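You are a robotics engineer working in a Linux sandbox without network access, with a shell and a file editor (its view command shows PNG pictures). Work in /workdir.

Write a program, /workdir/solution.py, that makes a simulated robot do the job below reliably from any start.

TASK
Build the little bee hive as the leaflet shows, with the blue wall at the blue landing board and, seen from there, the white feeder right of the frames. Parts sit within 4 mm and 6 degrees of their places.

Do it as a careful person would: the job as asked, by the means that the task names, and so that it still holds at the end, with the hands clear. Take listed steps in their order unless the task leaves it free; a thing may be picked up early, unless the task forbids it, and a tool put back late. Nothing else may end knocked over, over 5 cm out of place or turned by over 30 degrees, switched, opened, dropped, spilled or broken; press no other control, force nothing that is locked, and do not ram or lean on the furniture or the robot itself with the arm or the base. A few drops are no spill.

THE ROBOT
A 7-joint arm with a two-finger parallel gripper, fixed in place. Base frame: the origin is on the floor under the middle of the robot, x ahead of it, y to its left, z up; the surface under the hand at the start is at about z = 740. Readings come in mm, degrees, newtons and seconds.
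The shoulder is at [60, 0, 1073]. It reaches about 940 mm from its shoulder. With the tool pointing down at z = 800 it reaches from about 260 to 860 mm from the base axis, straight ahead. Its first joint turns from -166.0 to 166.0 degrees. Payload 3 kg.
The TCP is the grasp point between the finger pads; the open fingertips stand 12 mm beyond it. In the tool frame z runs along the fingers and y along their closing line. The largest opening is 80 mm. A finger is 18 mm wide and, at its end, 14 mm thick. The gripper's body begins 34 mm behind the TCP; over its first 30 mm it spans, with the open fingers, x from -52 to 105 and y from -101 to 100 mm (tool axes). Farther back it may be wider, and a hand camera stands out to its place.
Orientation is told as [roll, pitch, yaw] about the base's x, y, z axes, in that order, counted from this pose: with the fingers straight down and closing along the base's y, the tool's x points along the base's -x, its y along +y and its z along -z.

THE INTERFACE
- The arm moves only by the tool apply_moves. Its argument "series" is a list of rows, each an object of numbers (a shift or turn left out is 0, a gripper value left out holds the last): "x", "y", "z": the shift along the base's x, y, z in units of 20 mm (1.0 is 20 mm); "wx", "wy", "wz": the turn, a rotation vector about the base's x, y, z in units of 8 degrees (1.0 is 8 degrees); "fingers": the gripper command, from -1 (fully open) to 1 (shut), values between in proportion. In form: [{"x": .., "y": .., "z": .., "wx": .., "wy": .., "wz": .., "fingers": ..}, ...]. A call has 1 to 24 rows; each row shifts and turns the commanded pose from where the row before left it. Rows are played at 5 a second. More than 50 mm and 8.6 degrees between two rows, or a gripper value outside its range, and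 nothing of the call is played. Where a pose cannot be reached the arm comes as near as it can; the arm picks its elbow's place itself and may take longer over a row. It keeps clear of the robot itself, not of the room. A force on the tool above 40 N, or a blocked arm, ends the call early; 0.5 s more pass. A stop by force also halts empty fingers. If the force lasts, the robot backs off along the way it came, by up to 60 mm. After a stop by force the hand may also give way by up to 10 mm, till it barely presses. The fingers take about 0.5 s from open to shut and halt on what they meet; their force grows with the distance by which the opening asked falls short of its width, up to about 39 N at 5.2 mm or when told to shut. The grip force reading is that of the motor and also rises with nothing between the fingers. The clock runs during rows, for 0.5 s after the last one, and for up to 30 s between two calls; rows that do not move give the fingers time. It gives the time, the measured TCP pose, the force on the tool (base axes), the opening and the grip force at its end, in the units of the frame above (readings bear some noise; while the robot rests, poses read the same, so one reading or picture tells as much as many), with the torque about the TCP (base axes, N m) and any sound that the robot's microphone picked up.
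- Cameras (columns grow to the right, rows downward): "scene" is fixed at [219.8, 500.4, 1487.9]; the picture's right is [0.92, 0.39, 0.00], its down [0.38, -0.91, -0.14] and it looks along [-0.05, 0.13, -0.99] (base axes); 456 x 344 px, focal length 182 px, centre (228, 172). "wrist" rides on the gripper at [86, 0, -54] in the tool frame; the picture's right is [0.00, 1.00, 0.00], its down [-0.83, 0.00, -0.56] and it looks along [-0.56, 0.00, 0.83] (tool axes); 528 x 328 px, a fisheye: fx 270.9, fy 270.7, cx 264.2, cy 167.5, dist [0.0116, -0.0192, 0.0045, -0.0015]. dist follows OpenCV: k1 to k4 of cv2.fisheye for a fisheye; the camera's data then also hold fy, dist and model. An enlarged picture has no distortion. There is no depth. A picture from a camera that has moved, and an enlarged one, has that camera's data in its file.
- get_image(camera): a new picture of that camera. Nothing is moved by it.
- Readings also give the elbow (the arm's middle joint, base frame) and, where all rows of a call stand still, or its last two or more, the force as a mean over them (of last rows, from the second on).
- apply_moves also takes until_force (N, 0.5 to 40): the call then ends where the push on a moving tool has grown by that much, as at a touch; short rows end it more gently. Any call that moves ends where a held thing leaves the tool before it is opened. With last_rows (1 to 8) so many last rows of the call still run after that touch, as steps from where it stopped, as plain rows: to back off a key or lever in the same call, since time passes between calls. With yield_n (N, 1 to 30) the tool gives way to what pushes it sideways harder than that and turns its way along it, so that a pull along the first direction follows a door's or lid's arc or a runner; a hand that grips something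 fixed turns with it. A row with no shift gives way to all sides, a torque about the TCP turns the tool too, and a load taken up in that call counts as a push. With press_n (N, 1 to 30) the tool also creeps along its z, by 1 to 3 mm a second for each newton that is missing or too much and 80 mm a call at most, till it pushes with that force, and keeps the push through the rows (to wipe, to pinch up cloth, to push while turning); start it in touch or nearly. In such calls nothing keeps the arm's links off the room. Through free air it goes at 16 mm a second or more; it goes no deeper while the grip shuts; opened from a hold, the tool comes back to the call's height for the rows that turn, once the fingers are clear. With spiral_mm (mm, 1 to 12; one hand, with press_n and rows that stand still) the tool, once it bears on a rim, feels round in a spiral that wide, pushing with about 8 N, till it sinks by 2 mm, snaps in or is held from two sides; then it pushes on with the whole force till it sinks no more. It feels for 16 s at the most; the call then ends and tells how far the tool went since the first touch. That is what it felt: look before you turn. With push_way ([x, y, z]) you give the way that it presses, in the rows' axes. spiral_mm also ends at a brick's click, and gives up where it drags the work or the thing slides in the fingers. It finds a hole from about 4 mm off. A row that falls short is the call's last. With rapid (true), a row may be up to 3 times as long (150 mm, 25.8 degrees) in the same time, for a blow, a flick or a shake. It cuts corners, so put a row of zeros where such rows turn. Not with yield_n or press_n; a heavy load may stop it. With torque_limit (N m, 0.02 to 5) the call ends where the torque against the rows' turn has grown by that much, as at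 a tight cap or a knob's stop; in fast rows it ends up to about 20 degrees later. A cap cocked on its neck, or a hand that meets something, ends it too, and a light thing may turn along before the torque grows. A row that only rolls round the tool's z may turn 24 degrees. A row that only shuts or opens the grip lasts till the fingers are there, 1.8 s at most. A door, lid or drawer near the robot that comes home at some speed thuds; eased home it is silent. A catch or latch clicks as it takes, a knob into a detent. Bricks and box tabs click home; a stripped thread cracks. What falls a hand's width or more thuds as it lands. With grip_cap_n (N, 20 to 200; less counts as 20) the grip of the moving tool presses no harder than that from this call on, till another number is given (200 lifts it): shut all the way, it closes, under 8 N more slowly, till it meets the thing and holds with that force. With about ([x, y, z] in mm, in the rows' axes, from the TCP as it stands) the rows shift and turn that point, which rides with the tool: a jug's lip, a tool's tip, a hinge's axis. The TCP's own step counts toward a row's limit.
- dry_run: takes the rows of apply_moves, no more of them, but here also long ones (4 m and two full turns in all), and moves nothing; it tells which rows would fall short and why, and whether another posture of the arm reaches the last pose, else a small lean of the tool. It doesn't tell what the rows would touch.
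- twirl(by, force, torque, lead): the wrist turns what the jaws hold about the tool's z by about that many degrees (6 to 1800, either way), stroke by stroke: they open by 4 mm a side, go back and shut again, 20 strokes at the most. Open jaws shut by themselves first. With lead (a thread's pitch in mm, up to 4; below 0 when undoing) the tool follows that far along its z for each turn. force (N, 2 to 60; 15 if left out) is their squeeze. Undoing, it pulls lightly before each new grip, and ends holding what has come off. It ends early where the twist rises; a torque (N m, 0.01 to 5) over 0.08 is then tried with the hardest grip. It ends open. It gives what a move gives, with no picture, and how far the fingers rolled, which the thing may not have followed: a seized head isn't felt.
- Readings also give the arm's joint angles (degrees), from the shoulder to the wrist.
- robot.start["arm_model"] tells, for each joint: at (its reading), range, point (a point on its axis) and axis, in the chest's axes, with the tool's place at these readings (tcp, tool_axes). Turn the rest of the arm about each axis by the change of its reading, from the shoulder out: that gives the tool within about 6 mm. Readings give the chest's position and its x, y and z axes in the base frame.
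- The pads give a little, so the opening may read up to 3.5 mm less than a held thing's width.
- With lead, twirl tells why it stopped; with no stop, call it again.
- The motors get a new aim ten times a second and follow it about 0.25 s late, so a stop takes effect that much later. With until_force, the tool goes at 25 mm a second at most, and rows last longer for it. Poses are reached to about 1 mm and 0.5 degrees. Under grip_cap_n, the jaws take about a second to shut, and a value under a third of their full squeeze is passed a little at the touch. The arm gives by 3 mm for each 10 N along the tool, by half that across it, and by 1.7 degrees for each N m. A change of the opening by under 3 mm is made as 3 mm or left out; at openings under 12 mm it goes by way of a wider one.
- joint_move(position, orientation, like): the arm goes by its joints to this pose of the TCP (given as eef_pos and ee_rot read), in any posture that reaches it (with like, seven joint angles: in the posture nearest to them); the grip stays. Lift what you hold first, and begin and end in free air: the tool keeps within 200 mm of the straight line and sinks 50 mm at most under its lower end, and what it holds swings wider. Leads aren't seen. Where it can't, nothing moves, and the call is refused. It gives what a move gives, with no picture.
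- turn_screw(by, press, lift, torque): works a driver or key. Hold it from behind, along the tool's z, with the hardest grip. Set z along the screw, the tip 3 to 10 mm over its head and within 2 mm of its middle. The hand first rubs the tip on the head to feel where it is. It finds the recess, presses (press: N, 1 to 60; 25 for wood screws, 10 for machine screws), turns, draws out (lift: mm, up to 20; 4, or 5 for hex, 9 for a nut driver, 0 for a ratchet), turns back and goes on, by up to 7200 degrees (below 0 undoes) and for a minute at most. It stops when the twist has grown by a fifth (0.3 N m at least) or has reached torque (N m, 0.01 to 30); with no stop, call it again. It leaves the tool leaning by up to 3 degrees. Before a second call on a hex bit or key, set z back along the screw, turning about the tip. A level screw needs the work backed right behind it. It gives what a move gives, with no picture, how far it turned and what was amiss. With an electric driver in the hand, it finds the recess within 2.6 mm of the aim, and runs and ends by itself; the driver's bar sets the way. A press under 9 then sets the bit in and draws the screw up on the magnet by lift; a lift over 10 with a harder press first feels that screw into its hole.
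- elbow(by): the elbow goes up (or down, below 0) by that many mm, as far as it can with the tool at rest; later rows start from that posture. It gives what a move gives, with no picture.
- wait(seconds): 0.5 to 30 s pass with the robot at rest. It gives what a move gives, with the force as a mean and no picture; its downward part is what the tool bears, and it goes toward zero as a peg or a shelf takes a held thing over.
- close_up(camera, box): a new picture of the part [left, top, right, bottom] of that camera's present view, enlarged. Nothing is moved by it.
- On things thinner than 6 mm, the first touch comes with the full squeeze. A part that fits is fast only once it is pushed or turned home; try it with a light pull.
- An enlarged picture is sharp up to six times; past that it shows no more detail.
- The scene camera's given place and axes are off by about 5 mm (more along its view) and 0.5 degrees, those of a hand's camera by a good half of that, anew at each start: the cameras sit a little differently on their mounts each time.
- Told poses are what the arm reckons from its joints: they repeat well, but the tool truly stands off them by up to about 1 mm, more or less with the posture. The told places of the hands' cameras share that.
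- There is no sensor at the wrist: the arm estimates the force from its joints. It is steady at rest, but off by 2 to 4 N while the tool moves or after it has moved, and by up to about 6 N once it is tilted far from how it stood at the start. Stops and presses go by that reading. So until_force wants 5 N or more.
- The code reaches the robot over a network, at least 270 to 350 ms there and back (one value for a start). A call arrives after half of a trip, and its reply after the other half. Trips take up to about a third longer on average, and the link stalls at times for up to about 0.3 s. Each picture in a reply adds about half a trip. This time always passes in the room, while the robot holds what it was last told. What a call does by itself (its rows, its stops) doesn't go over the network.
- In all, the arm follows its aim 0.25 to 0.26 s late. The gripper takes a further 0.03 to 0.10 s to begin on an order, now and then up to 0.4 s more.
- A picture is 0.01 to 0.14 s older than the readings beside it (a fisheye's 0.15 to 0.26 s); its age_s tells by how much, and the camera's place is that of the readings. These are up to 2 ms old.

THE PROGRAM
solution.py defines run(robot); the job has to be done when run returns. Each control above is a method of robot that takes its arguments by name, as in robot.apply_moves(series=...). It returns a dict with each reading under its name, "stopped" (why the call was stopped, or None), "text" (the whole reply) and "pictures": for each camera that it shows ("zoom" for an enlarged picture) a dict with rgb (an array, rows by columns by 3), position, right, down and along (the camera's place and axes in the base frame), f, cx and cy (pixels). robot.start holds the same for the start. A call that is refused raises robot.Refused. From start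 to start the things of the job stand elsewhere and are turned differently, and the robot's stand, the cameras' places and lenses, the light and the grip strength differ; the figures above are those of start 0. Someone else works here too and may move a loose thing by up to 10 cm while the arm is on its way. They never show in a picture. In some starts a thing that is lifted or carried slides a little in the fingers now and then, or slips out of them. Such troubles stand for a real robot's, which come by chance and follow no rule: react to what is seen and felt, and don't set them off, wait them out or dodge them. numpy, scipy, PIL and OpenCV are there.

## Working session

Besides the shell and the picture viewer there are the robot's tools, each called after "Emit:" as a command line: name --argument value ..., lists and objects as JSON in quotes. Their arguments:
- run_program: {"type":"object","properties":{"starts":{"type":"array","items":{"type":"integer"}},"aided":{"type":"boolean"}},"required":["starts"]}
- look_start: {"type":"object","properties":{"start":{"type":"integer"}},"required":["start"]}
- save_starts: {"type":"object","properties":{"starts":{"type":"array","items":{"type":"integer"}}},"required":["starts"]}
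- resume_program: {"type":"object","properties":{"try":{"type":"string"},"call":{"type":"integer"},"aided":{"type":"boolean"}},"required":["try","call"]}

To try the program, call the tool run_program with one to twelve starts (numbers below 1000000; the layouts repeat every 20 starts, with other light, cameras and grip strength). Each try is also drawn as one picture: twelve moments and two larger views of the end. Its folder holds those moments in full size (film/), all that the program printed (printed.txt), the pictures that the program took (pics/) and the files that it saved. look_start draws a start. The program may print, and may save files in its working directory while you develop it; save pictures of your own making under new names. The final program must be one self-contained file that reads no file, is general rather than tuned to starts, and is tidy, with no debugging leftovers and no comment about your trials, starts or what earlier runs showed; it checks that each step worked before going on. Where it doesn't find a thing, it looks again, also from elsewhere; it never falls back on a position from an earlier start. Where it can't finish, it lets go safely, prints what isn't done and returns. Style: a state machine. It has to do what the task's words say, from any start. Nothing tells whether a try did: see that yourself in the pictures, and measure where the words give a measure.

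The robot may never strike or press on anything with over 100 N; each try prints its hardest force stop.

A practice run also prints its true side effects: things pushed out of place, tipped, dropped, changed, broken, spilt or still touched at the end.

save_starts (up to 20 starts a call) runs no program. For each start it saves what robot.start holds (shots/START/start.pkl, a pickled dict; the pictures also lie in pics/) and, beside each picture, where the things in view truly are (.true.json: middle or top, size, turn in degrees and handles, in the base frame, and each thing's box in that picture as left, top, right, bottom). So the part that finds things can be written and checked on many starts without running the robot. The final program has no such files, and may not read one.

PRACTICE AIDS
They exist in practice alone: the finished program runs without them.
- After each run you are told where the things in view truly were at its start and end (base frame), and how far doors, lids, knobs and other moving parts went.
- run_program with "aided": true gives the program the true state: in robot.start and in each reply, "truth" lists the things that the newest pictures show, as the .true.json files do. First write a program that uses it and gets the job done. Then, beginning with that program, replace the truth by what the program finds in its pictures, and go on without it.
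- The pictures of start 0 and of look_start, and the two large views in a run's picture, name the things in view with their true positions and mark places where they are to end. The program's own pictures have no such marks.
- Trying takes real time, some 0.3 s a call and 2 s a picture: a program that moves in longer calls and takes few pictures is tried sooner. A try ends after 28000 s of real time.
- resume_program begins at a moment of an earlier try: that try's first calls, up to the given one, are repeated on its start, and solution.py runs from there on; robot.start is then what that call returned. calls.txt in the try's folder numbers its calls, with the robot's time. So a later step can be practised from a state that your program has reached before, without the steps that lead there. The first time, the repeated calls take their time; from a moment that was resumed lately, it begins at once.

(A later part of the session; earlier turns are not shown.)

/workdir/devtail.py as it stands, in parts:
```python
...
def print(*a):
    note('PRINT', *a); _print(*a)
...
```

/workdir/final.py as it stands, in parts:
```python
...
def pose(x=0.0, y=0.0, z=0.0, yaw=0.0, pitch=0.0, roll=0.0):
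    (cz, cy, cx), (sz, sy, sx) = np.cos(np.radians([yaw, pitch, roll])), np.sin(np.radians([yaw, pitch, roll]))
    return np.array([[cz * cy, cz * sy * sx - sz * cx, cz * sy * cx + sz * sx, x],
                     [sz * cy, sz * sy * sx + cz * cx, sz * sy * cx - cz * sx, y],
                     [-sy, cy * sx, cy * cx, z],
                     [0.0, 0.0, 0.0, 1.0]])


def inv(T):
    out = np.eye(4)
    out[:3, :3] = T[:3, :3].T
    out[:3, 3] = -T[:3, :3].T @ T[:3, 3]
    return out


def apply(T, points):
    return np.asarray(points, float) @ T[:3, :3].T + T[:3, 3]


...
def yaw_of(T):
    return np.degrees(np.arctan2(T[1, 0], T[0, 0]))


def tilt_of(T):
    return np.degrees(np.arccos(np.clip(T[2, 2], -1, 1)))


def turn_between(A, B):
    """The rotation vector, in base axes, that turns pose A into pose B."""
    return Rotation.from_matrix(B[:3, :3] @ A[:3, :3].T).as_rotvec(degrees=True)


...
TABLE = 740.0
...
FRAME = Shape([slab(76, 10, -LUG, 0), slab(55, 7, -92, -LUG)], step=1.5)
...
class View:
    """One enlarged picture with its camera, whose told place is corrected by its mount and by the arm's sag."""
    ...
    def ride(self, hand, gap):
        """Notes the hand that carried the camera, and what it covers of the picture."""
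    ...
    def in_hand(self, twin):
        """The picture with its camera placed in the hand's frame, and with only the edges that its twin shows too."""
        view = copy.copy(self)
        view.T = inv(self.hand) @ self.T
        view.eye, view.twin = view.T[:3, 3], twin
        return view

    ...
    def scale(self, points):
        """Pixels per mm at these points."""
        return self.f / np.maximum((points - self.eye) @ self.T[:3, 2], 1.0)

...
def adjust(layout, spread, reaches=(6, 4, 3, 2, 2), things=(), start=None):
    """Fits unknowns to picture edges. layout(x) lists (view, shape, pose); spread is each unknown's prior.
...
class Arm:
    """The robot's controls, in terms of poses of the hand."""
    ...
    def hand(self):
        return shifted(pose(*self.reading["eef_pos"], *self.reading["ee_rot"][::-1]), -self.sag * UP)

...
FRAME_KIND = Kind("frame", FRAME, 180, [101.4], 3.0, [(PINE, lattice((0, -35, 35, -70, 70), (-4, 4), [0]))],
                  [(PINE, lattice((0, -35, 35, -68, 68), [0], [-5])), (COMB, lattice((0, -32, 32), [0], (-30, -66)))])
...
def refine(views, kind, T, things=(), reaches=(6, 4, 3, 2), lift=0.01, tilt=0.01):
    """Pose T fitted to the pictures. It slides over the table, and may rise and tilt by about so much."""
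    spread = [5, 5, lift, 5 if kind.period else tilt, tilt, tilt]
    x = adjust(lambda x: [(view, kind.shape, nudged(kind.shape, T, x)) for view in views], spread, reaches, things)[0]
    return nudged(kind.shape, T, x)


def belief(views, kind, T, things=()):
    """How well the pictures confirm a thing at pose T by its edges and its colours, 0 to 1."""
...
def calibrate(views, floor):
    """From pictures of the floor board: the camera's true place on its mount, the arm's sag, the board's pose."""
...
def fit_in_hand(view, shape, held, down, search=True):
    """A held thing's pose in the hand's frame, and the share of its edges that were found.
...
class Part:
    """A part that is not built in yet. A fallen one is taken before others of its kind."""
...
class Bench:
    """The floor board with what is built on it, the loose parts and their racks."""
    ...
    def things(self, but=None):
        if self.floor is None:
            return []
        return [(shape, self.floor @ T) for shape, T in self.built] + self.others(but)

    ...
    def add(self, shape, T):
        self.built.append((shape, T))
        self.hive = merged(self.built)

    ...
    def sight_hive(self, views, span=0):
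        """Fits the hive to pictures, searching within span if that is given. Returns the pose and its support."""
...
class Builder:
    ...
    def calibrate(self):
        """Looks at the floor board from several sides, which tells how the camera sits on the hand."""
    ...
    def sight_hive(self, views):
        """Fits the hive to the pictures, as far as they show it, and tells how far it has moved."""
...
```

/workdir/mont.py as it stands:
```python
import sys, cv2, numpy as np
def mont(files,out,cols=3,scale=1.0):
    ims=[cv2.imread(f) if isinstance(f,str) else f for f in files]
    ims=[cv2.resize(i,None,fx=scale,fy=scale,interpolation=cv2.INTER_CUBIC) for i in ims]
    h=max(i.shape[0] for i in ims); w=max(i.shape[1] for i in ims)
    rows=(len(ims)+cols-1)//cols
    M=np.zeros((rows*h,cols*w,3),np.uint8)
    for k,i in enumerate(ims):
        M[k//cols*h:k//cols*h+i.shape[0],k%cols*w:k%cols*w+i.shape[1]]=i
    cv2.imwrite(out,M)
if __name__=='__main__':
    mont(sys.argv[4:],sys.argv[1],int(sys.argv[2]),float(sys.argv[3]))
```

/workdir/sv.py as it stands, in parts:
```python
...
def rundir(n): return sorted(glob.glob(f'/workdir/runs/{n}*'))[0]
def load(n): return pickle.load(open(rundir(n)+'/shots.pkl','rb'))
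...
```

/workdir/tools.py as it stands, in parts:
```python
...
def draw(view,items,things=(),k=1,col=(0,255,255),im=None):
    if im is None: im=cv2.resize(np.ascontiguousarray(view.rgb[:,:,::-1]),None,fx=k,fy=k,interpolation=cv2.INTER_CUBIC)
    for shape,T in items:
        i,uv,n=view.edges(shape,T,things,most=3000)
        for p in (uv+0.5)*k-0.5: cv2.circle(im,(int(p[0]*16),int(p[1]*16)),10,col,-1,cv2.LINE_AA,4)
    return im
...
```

View /workdir/runs/034_start201/film.png

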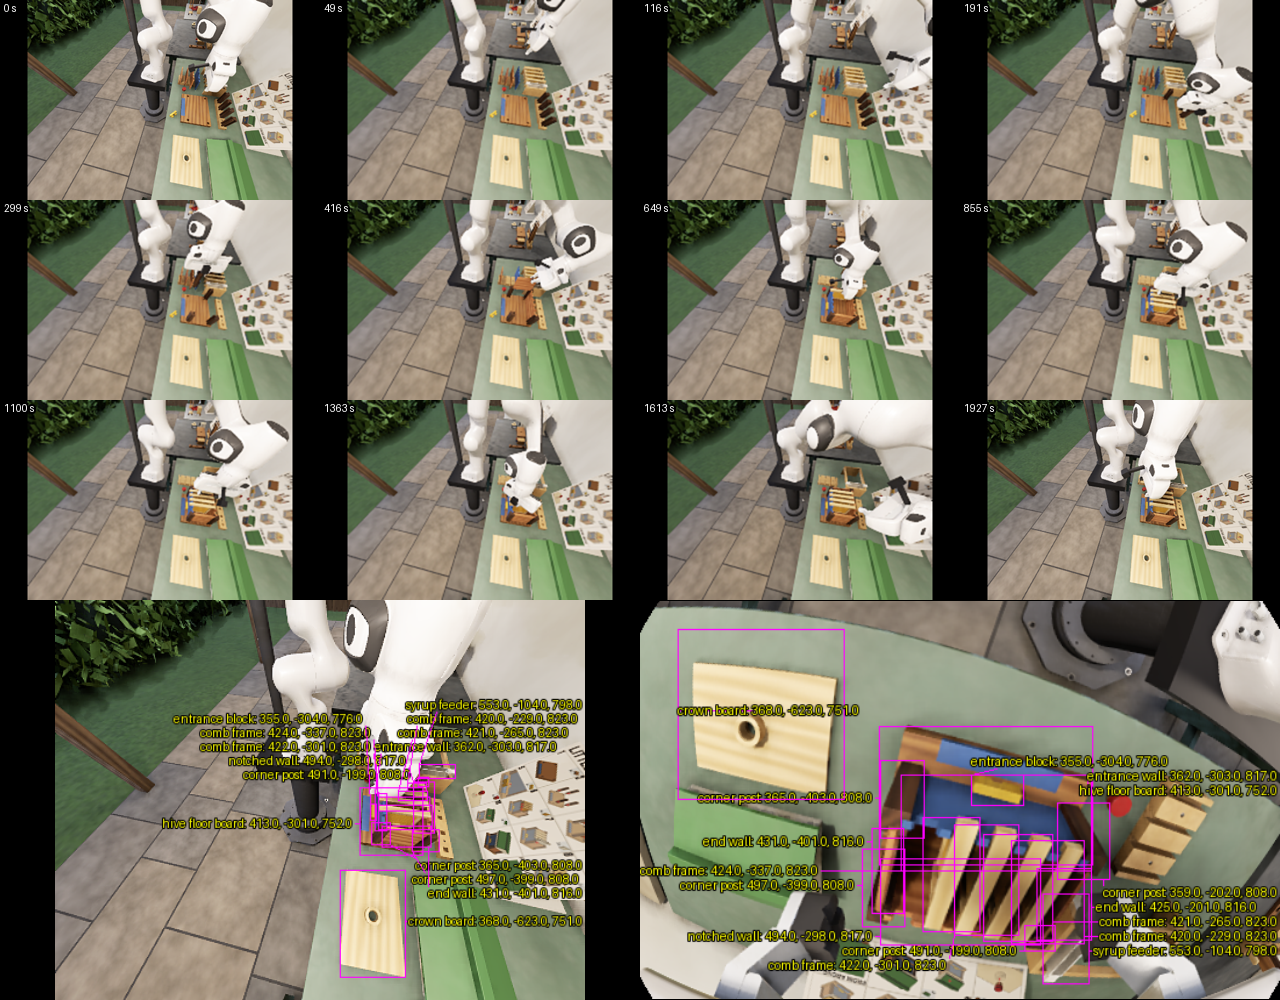

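```bash
cd /workdir && python - <<'E'
import glob,cv2,json
from mont import mont
L=[l.split() for l in open('runs/034_start201/calls.txt').read().splitlines()]
cu=[(int(l[0]),float(l[1])) for l in L if 'close_up' in l[-1]]
P=sorted(glob.glob('runs/034_start201/pics/*zoom.png'))
print(len(cu),len(P))
print([(i,c) for i,c in enumerate(cu) if 560<c[1]<900])
k=[i for i,c in enumerate(cu) if c[0]==462][0]
ims=[]
for i in list(range(k-2,k+11)):
    im=cv2.imread(P[i]); cv2.putText(im,f"{i} t={cu[i][1]:.0f}",(4,20),0,0.7,(0,255,255),2); ims.append(im)
mont(ims[:12],'pics/m.png',4,0.62)
E
```

```text
208 208
[(73, (323, 569.7)), (74, (325, 572.6)), (75, (339, 594.4)), (76, (344, 617.7)), (77, (346, 619.9)), (78, (356, 635.1)), (79, (358, 637.1)), (80, (369, 656.9)), (81, (373, 664.2)), (82, (375, 666.4)), (83, (387, 684.7)), (84, (389, 686.7)), (85, (400, 708.2)), (86, (404, 716.5)), (87, (406, 718.7)), (88, (418, 738.1)), (89, (420, 740.1)), (90, (431, 761.8)), (91, (435, 769.8)), (92, (437, 771.9)), (93, (449, 791.2)), (94, (451, 793.3)), (95, (462, 817.2)), (96, (465, 822.0)), (97, (467, 825.5)), (98, (469, 829.1)), (99, (471, 834.8)), (100, (475, 856.8)), (101, (477, 858.7)), (102, (485, 877.8)), (103, (487, 881.0)), (104, (489, 884.2)), (105, (491, 889.2))]
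```

View /workdir/pics/m.png

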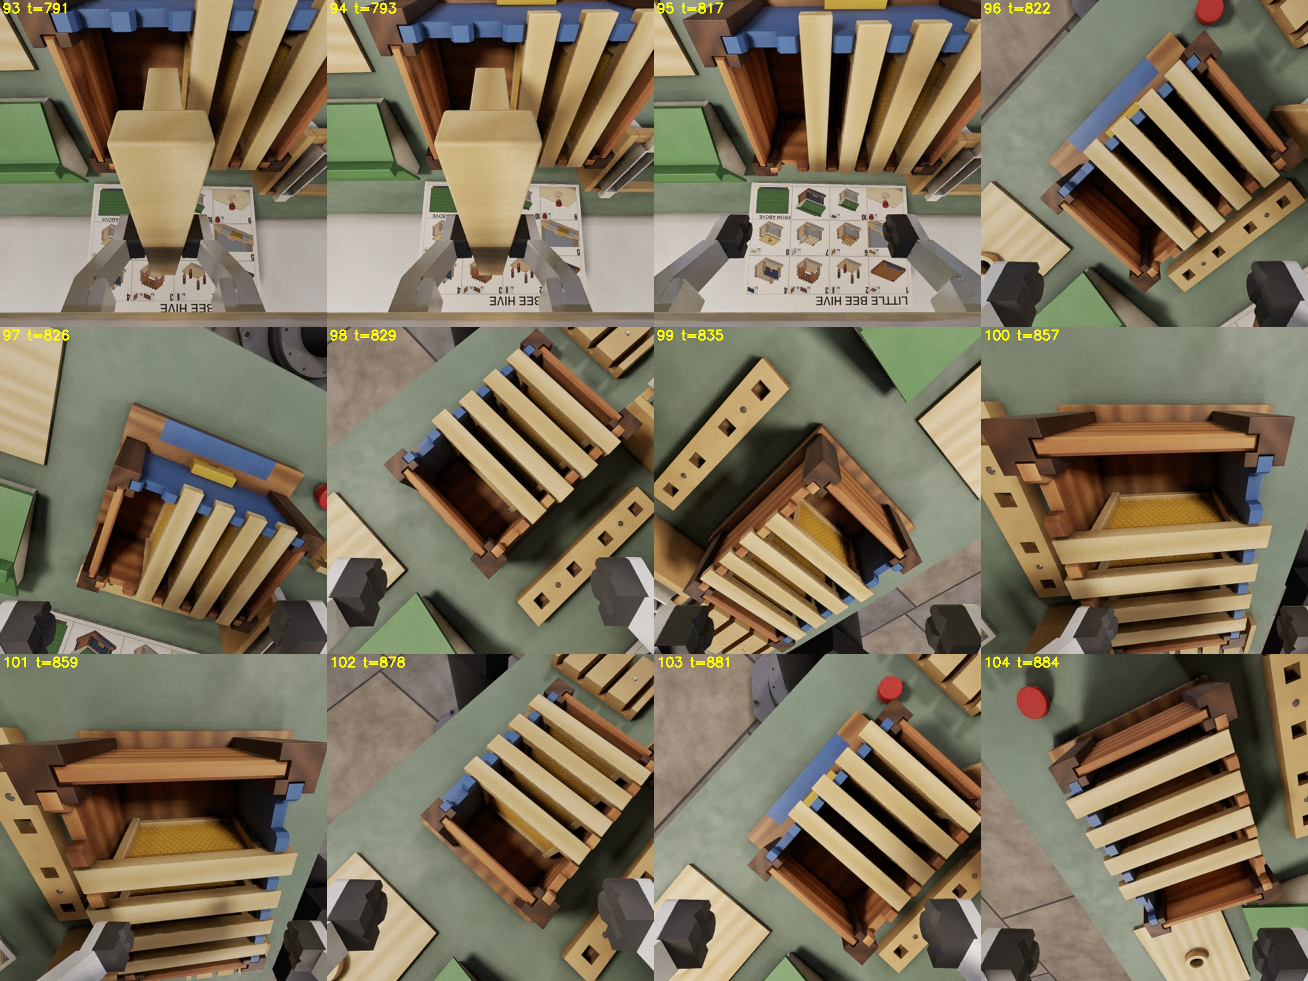

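```bash
cd /workdir && export OMP_NUM_THREADS=1 && cat > t57.py <<'E'
from sv import *
P=sorted(glob.glob('runs/034_start201/pics/*zoom.png'))
def V(i,mount=np.eye(4),sag=0.0):
    j=json.load(open(P[i][:-3]+'json')); j['rgb']=cv2.imread(P[i])[:,:,::-1].copy(); v=View(j,mount,sag)
    v.clear[max(0,int(v.c[1]+0.55*v.f)):]=0
    return v
floor=pose(415,-302,TABLE,-88)
mount,sag,fl=calibrate([V(i) for i in range(1,8)],floor); print(mount[:3,3].round(2),round(sag,2),fl[:2,3].round(1),round(yaw_of(fl),2))
B=Bench(); B.floor=fl
for s in STEPS[:9]: B.add(s.kind.shape,s.seats[0])
seats=[s.seats[0] for s in STEPS[9:13]]
def measure(idx,n):
    views=[V(i,mount,sag) for i in idx]
    B.loose=[Part(FRAME_KIND,B.floor@s) for s in seats[:n]]
    B.floor,r=B.sight_hive(views); out=[]
    for s,p in zip(seats,B.loose):
        best=max(((belief(views,FRAME_KIND,T,B.things(p)),T) for T in (refine(views,FRAME_KIND,B.floor@s@pose(x=d),B.things(p),(6,4,3,2),lift=1.0) for d in (0,-5,5))),key=lambda f:f[0])
        out.append(f"{(inv(B.floor@s)@best[1])[:3,3].round(1)} {best[0]:.2f}")
    print(idx,B.floor[:2,3].round(1),f'{r:.2f}',*out)
if __name__=='__main__':
    for idx,n in (([80],1),([85],2),([90],3),([93],3),([94],3),([95],4),([96,97,98,99],4),([100],4),([102,103,104,105],4),([108,109,110,111],4),([114,115,116,117],4),([204,205,206,207],4)): measure(idx,n)
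E
python t57.py
```

```text
[1.58 0.48 2.49] 0.31 [ 415.3 -301.4] -88.09
[80] [ 415.6 -300.5] 0.77 [-0.4 -0.2  1.5] 0.91
[85] [ 415.7 -299.5] 0.70 [-0.   0.1  1.2] 0.69 [-0.1 -0.3  0.9] 0.89
[90] [ 415.7 -300.6] 0.68 [-0.4  0.4  0.1] 0.81 [0.2 0.8 0.5] 0.66 [0.6 1.2 2.3] 0.89
[93] [ 416.1 -300.8] 0.48 [ 0.9  1.4 -1. ] 0.77 [ 0.6  1.5 -0.8] 0.40 [-0.   1.7 -0.5] 0.26
[94] [ 416.2 -300.8] 0.47 [-0.3  0.9 -0.5] 0.77 [-0.1  1.2 -0.4] 0.70 [ 0.3  1.9 -0.6] 0.46
[95] [ 415.9 -299.4] 0.78 [ 0.   0.9 -0.5] 0.77 [ 0.1  1.4 -0.7] 0.71 [ 0.1  1.1 -0.2] 0.71 [-6.8  1.4  1.5] 0.79
[96, 97, 98, 99] [ 415.8 -299. ] 0.77 [ 0.1  0.5 -0.5] 0.76 [ 0.1  0.9 -0.5] 0.82 [ 0.2  0.7 -0.7] 0.78 [-4.5  1.2 -1.1] 0.69
[100] [ 414.6 -299.2] 0.79 [ 0.7 -1.7  1.3] 0.58 [-0.3  2.2 -1. ] 0.48 [ 0.   1.1 -0.4] 0.81 [ 0.1  1.5 -0.7] 0.67
[102, 103, 104, 105] [ 415.7 -299.6] 0.78 [-5.6 -0.2 -0.4] 0.84 [-5.4 -0.  -0.4] 0.80 [-5.5 -0.  -0.5] 0.87 [-5.9 -0.1 -0.5] 0.80
[108, 109, 110, 111] [ 415.6 -299.7] 0.79 [-5.8 -1.1  0.3] 0.73 [-5.8 -1.   0.3] 0.68 [-5.7 -0.7  0.2] 0.71 [-6.1 -0.8  0.2] 0.74
[114, 115, 116, 117] [ 415.5 -299.6] 0.76 [-5.5 -1.1  0.6] 0.79 [-5.4 -1.1  0.4] 0.79 [-5.4 -0.9  0.3] 0.88 [-5.7 -0.5  0.2] 0.79
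[204, 205, 206, 207] [ 413.6 -300.4] 0.76 [-4.8 -0.1  0.4] 0.77 [-5.  -0.   0.3] 0.76 [-5.1  0.1  0.1] 0.77 [-4.9 -0.2  0. ] 0.78
```

```bash
cd /workdir && export OMP_NUM_THREADS=1 && cat > t58.py <<'E'
from t57 import *
S0=snap_start=pickle.load(open(rundir('031_start113')+'/snaps.pkl','rb'))[0]['start']
j=json.load(open(sorted(glob.glob('runs/034_start201/pics/*wrist.json'))[0])) if glob.glob('runs/034_start201/pics/*wrist.json') else None
class R: start=S0; Refused=KeyError
cam=Arm(R()).camera
fl=pose(415.7,-300,TABLE,-88.09)
for n,(a,b,c) in enumerate(((78,79,80),(83,84,85),(88,89,90),(93,94,95))):
    vs=[V(i,mount,sag) for i in (a,b,c)]
    for v in vs: v.clear[:]=1; v.ride(v.T@inv(cam@mount),20)
    seat=fl@seats[n]; H=[inv(seat)@v.hand for v in vs]
    print(n,'near',H[1][:3,3].round(1),turn_between(np.eye(4),H[1]).round(1),'after',H[2][:3,3].round(1),turn_between(np.eye(4),H[2]).round(1))
    for z in (-6,3):
        held=inv(pose(0,0,z,0 if H[1][0,0]>0 else 180)); L,sh=fit_in_hand(vs[1].in_hand(vs[0]),FRAME,held,-vs[1].hand[2,:3]); D=inv(held)@L
        print('   z',z,f'{sh:.2f}',D[:3,3].round(1),turn_between(np.eye(4),D).round(1))
E
python t58.py; sed -n 449,463p runs/034_start201/calls.txt | tr '\n' ';'; echo; sed -n 418,432p runs/034_start201/calls.txt | tr '\n' ';'
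```

```text
[1.58 0.48 2.49] 0.31 [ 415.3 -301.4] -88.09
0 near [  1.3  -0.5 122.6] [-0.1  0.1  0.1] after [  0.2  -2.5 113.2] [0.4 0.2 0.6]
   z -6 0.90 [ -1.    0.8 -11.5] [-0.  -0.1  0.3]
   z 3 0.90 [-1.   0.8 -2.5] [-0.  -0.1  0.3]
1 near [  1.5  -0.3 112. ] [ 0.   0.1 -0. ] after [  1.   -1.2 102.1] [-0.2 -0.2 -0. ]
   z -6 0.94 [-1.3  0.8 -1.1] [-0.   0.3  0. ]
   z 3 0.94 [-1.3  0.8  7.8] [0.  0.4 0. ]
2 near [  1.1   0.4 120.7] [-0.1  0.   0.1] after [  0.2  -0.1 111.7] [ 0.1 -0.2  0.1]
   z -6 0.94 [ -0.2   0.8 -10.2] [-0.  -0.2  0.1]
   z 3 0.94 [-0.2  0.8 -1.2] [-0.  -0.2  0.1]
3 near [  0.6   0.7 112.1] [  0.2 -15.4  -0.1] after [ -5.5   1.8 102.4] [  0.1 -16.7  -0.1]
   z -6 0.25 [ -3.5   0.5 -19.9] [-0.  -0.1  0.1]
   z 3 0.28 [ -2.6   0.7 -12.1] [-0.  -0.7  0.1]
449 791.2 s close_up;450 792.9 s apply_moves;451 793.3 s close_up;452 796.2 s apply_moves;453 797.4 s apply_moves;454 798.6 s apply_moves;455 802.2 s apply_moves;456 807.0 s apply_moves;457 810.5 s apply_moves;458 812.0 s apply_moves;459 813.4 s apply_moves;460 815.3 s apply_moves;461 816.9 s apply_moves;462 817.2 s close_up;463 818.5 s apply_moves;
418 738.1 s close_up;419 739.8 s apply_moves;420 740.1 s close_up;421 741.7 s apply_moves;422 742.9 s apply_moves;423 744.1 s apply_moves;424 747.7 s apply_moves;425 752.5 s apply_moves;426 755.4 s apply_moves;427 756.9 s apply_moves;428 758.3 s apply_moves;429 760.1 s apply_moves;430 761.5 s apply_moves;431 761.8 s close_up;432 767.7 s joint_move;
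```

```bash
cd /workdir && export OMP_NUM_THREADS=1 && cat > t59.py <<'E'
from t57 import *
S0=pickle.load(open(rundir('031_start113')+'/snaps.pkl','rb'))[0]['start']
class R: start=S0; Refused=KeyError
cam=Arm(R()).camera
vs=[V(i,mount,sag) for i in (93,94)]
for v in vs: v.clear[:]=1; v.ride(v.T@inv(cam@mount),20)
held=inv(pose(0,0,-6,0,-15)); print(tilt_of(vs[1].hand@held))
view=vs[1].in_hand(vs[0])
L,sh=fit_in_hand(view,FRAME,held,-vs[1].hand[2,:3]); D=inv(held)@L
print(f'{sh:.2f}',D[:3,3].round(1),turn_between(np.eye(4),D).round(1), 'foot',(apply(D,[0,0,-92])+[0,0,92]).round(1))
L0,sh=fit_in_hand(view,FRAME,held,-vs[1].hand[2,:3],search=False); D=inv(held)@L0
print(f'{sh:.2f}',D[:3,3].round(1),turn_between(np.eye(4),D).round(1))
for d in (-6,-4,-2,0,2,4,6,8):
    T=held@pose(x=d); x,share,_=adjust(lambda x:[(view,FRAME,pose(*x)@T)],[2,0.7,2,0.3,1.0,0.3],(6,4,3,2,2)); D=inv(held)@pose(*x)@T; print(d,f'{share:.2f}',D[:3,3].round(1),turn_between(np.eye(4),D).round(1))
cv2.imwrite('pics/m.png',np.hstack([draw(view,[(FRAME,T)],(),1.2) for T in (L0,L)]))
E
python t59.py
```

```text
[1.58 0.48 2.49] 0.31 [ 415.3 -301.4] -88.09
0.4441746778382816
0.47 [-1.2 -0.4  2.8] [-0.6 -0.4 -0.1] foot [-0.6 -1.4  2.8]
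0.47 [-1.2 -0.4  2.8] [-0.6 -0.4 -0.1]
-6 0.38 [-6.1  0.2  0.5] [-0.   0.4 -0.1]
-4 0.35 [-6.1  0.2  0.5] [-0.   0.4 -0.1]
-2 0.30 [-4.6  0.2  0.4] [-0.3  0.5 -0.1]
0 0.47 [-1.2 -0.4  2.8] [-0.6 -0.4 -0.1]
2 0.44 [1.1 0.1 0.1] [-0.9  0.7 -0.2]
4 0.27 [ 3.5 -0.8  1.4] [-0.4  2.   0.1]
6 0.24 [ 5.2  0.6 -1. ] [-0.   0.5 -0.2]
8 0.21 [ 7.7  0.6 -1.1] [-0.   0.6 -0.2]
```

View /workdir/pics/m.png

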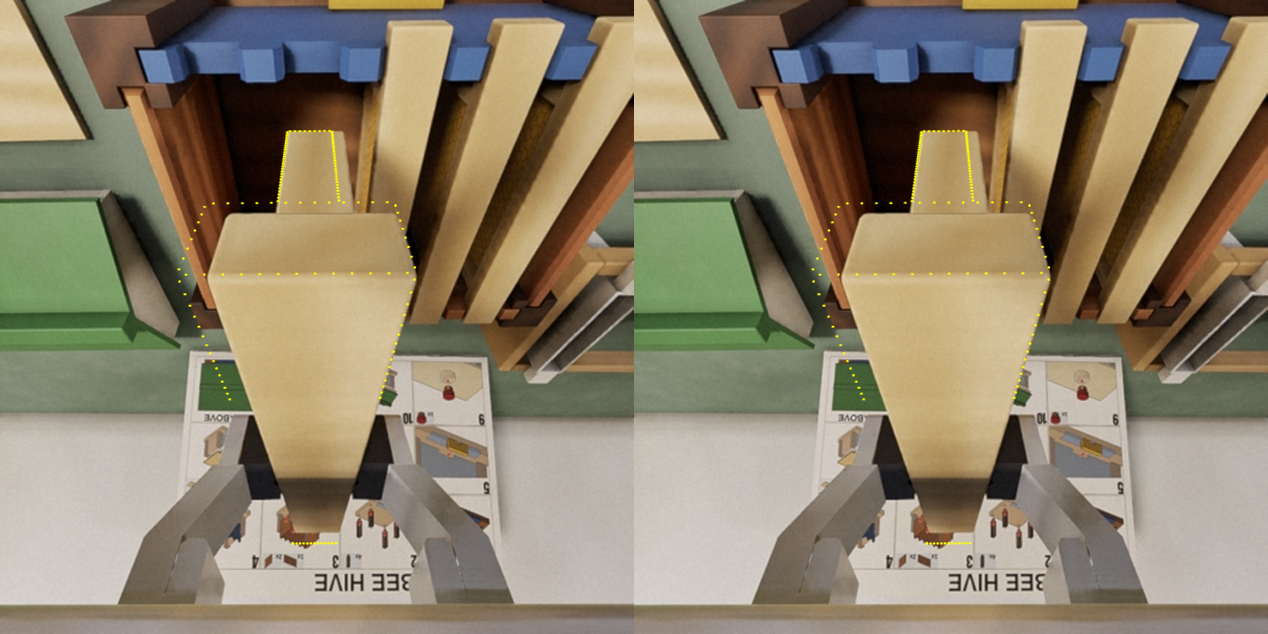

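```bash
cd /workdir && export OMP_NUM_THREADS=1 && cat > t60.py <<'E'
exec(open('t59.py').read().split("L,sh=")[0])
R_=[]
for dx in range(-8,9,2):
  for dz in range(-10,5,2):
    for dy in (0,1):
      T=held@pose(x=dx,y=dy,z=dz); x,share,_=adjust(lambda x:[(view,FRAME,pose(*x)@T)],[2,0.7,2,0.3,1.0,0.3],(14,9,6,4,3,2,2)); D=inv(held)@pose(*x)@T; R_.append((share,D,(dx,dy,dz)))
R_.sort(key=lambda r:-r[0])
for share,D,s in R_[:60:6]: print(s,f'{share:.2f}',D[:3,3].round(1),turn_between(np.eye(4),D).round(1))
x,share,_=adjust(lambda x:[(view,FRAME,pose(*x)@held)],[2,0.7,2,0.3,1.0,0.3],(30,20,14,9,6,4,3,2,2)); D=inv(held)@pose(*x)@held; print('wide',f'{share:.2f}',D[:3,3].round(1),turn_between(np.eye(4),D).round(1))
print(view.scale(apply(held,FRAME.corners)).round(1))
cv2.imwrite('pics/m.png',np.hstack([draw(view,[(FRAME,T)],(),1.0) for T in (held,held@R_[0][1])]))
E
python t60.py
```

```text
[1.58 0.48 2.49] 0.31 [ 415.3 -301.4] -88.09
0.4441746778382816
(8, 0, -8) 0.64 [ 5.5 -1.5 -8. ] [-0.3  1.9  0.1]
(2, 0, -8) 0.63 [ 5.4 -1.5 -7.8] [-0.3  1.9  0.1]
(4, 1, -8) 0.50 [ 1.8  0.7 -1.3] [ 0.   0.8 -0.1]
(4, 1, -4) 0.50 [ 1.7  0.7 -1.3] [ 0.   0.8 -0.1]
(8, 0, -6) 0.50 [ 1.8  0.6 -1.3] [ 0.   0.8 -0.2]
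(-2, 1, 0) 0.48 [-5.3  0.8 -0.3] [ 0.4 -0.  -0. ]
(6, 0, -4) 0.48 [ 1.8  0.6 -1.3] [ 0.   0.8 -0.2]
(6, 0, 0) 0.48 [ 1.8  0.6 -1.3] [ 0.   0.8 -0.2]
(4, 0, 0) 0.48 [ 1.7  0.6 -1.3] [ 0.   0.8 -0.2]
(-6, 1, 0) 0.47 [-5.3  0.8 -0.3] [ 0.4 -0.  -0. ]
wide 0.48 [ 1.7  0.6 -1.3] [-0.   0.8 -0.2]
[7.3 9.2 7.4 9.2 1.8 1.9 1.8 1.9 2.6 5.2 2.6 5.2 1.5 2.  1.5 2. ]
```

View /workdir/pics/m.png

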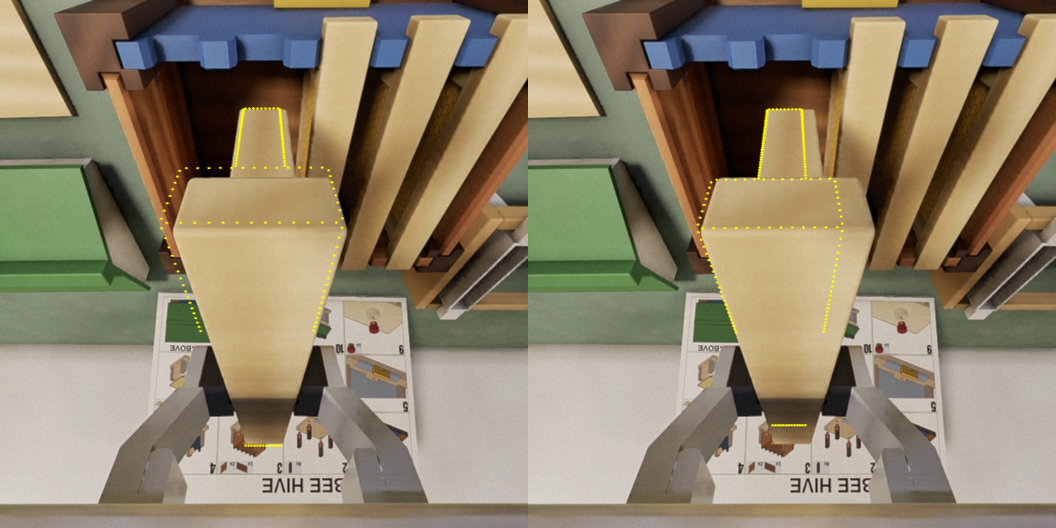

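```bash
cd /workdir && export OMP_NUM_THREADS=1 && cat > t61.py <<'E'
from sv import *
import re,collections
st=collections.defaultdict(list); keep=[]
for run in sorted(glob.glob('runs/025_*')+glob.glob('runs/031_*')+glob.glob('runs/020_*')):
    name=run.split('/')[-1]; S=load(name); N=open(run+'/notes.txt').read().splitlines()
    for i,s in enumerate(S):
        if s['held'] is None or s['name']!='align' or S[i-1]['name']!='align' or S[i-1]['held'] is None: continue
        l=N[s['note']+1]
        if ' held ' not in l: continue
        sh=float(l.split()[2]); shift=eval(l.split()[3]); H=s['held']; lean=round(np.degrees(np.arctan2(H[0,2],H[2,2]))/5)*5
        st[(s['kind'],lean)].append((sh,np.hypot(*shift[:2]),abs(shift[2])))
        keep.append((name,s['kind'],lean,sh,shift,S[i-1],s))
for k in sorted(st):
    a=np.array(st[k]); print(k,len(a),'share min/med',a[:,0].min(),np.median(a[:,0]).round(2),'shifted',[tuple(map(float,x.round(1))) for x in a if x[1]>3.5 or x[2]>3.5][:6])
pickle.dump(keep,open('inhand2.pkl','wb'))
E
python t61.py
```

```text
('blue wall', -15) 9 share min/med 0.82 0.91 shifted []
('blue wall', -10) 5 share min/med 0.48 0.5 shifted [(0.5, 1.5, 16.0)]
('blue wall', 0) 29 share min/med 0.55 0.82 shifted [(0.6, 4.0, 1.9), (0.9, 4.0, 2.0)]
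('crown board', 0) 29 share min/med 0.36 0.91 shifted [(0.9, 1.2, 3.6)]
('crown board', 10) 5 share min/med 0.36 0.91 shifted []
('end wall', -40) 7 share min/med 0.69 0.89 shifted []
('end wall', -30) 13 share min/med 0.57 0.74 shifted []
('end wall', -15) 8 share min/med 0.63 0.78 shifted []
('end wall', 0) 43 share min/med 0.45 0.77 shifted [(0.4, 1.1, 6.1), (0.5, 0.7, 6.9)]
('end wall', 15) 1 share min/med 0.82 0.82 shifted []
('entrance block', -45) 2 share min/med 0.89 0.9 shifted [(0.9, 0.9, 5.0)]
('entrance block', -40) 1 share min/med 0.87 0.87 shifted []
('entrance block', -30) 13 share min/med 0.2 0.45 shifted [(0.4, 1.6, 11.1), (0.2, 0.8, 4.0)]
('entrance block', -25) 7 share min/med 0.1 0.21 shifted [(0.2, 2.3, 4.2)]
('entrance block', 0) 5 share min/med 0.94 0.98 shifted []
('entrance block', 30) 1 share min/med 0.87 0.87 shifted []
('entrance block', 135) 1 share min/med 0.92 0.92 shifted []
('feeder', -15) 1 share min/med 0.92 0.92 shifted []
('feeder', 0) 28 share min/med 0.81 0.88 shifted [(0.9, 0.9, 5.2)]
('frame', -15) 7 share min/med 0.96 0.99 shifted []
('frame', -5) 12 share min/med 0.35 0.96 shifted [(0.6, 10.4, 18.3), (0.4, 3.3, 5.2), (1.0, 4.4, 0.4)]
('frame', 0) 116 share min/med 0.49 0.96 shifted [(0.8, 8.4, 1.2), (0.9, 9.5, 0.3), (1.0, 6.2, 0.4), (1.0, 0.5, 7.4), (1.0, 2.0, 12.1)]
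('frame', 15) 2 share min/med 0.56 0.6 shifted []
('notched wall', -15) 12 share min/med 0.61 0.89 shifted [(0.6, 3.8, 0.7), (0.9, 0.6, 14.0)]
('notched wall', -5) 5 share min/med 0.81 0.86 shifted []
('notched wall', 0) 32 share min/med 0.64 0.84 shifted [(0.9, 6.9, 0.7)]
('plug', 0) 29 share min/med 0.71 0.8 shifted [(0.9, 1.6, 4.9)]
('post', -15) 1 share min/med 0.89 0.89 shifted []
('post', 0) 134 share min/med 0.75 0.91 shifted [(0.9, 2.1, 22.8)]
('post', 15) 10 share min/med 0.89 0.94 shifted []
('roof', -30) 7 share min/med 0.94 0.97 shifted []
('roof', -15) 13 share min/med 0.94 0.97 shifted []
('roof', 0) 36 share min/med 0.92 0.94 shifted []
('roof', 15) 15 share min/med 0.84 0.87 shifted []
```

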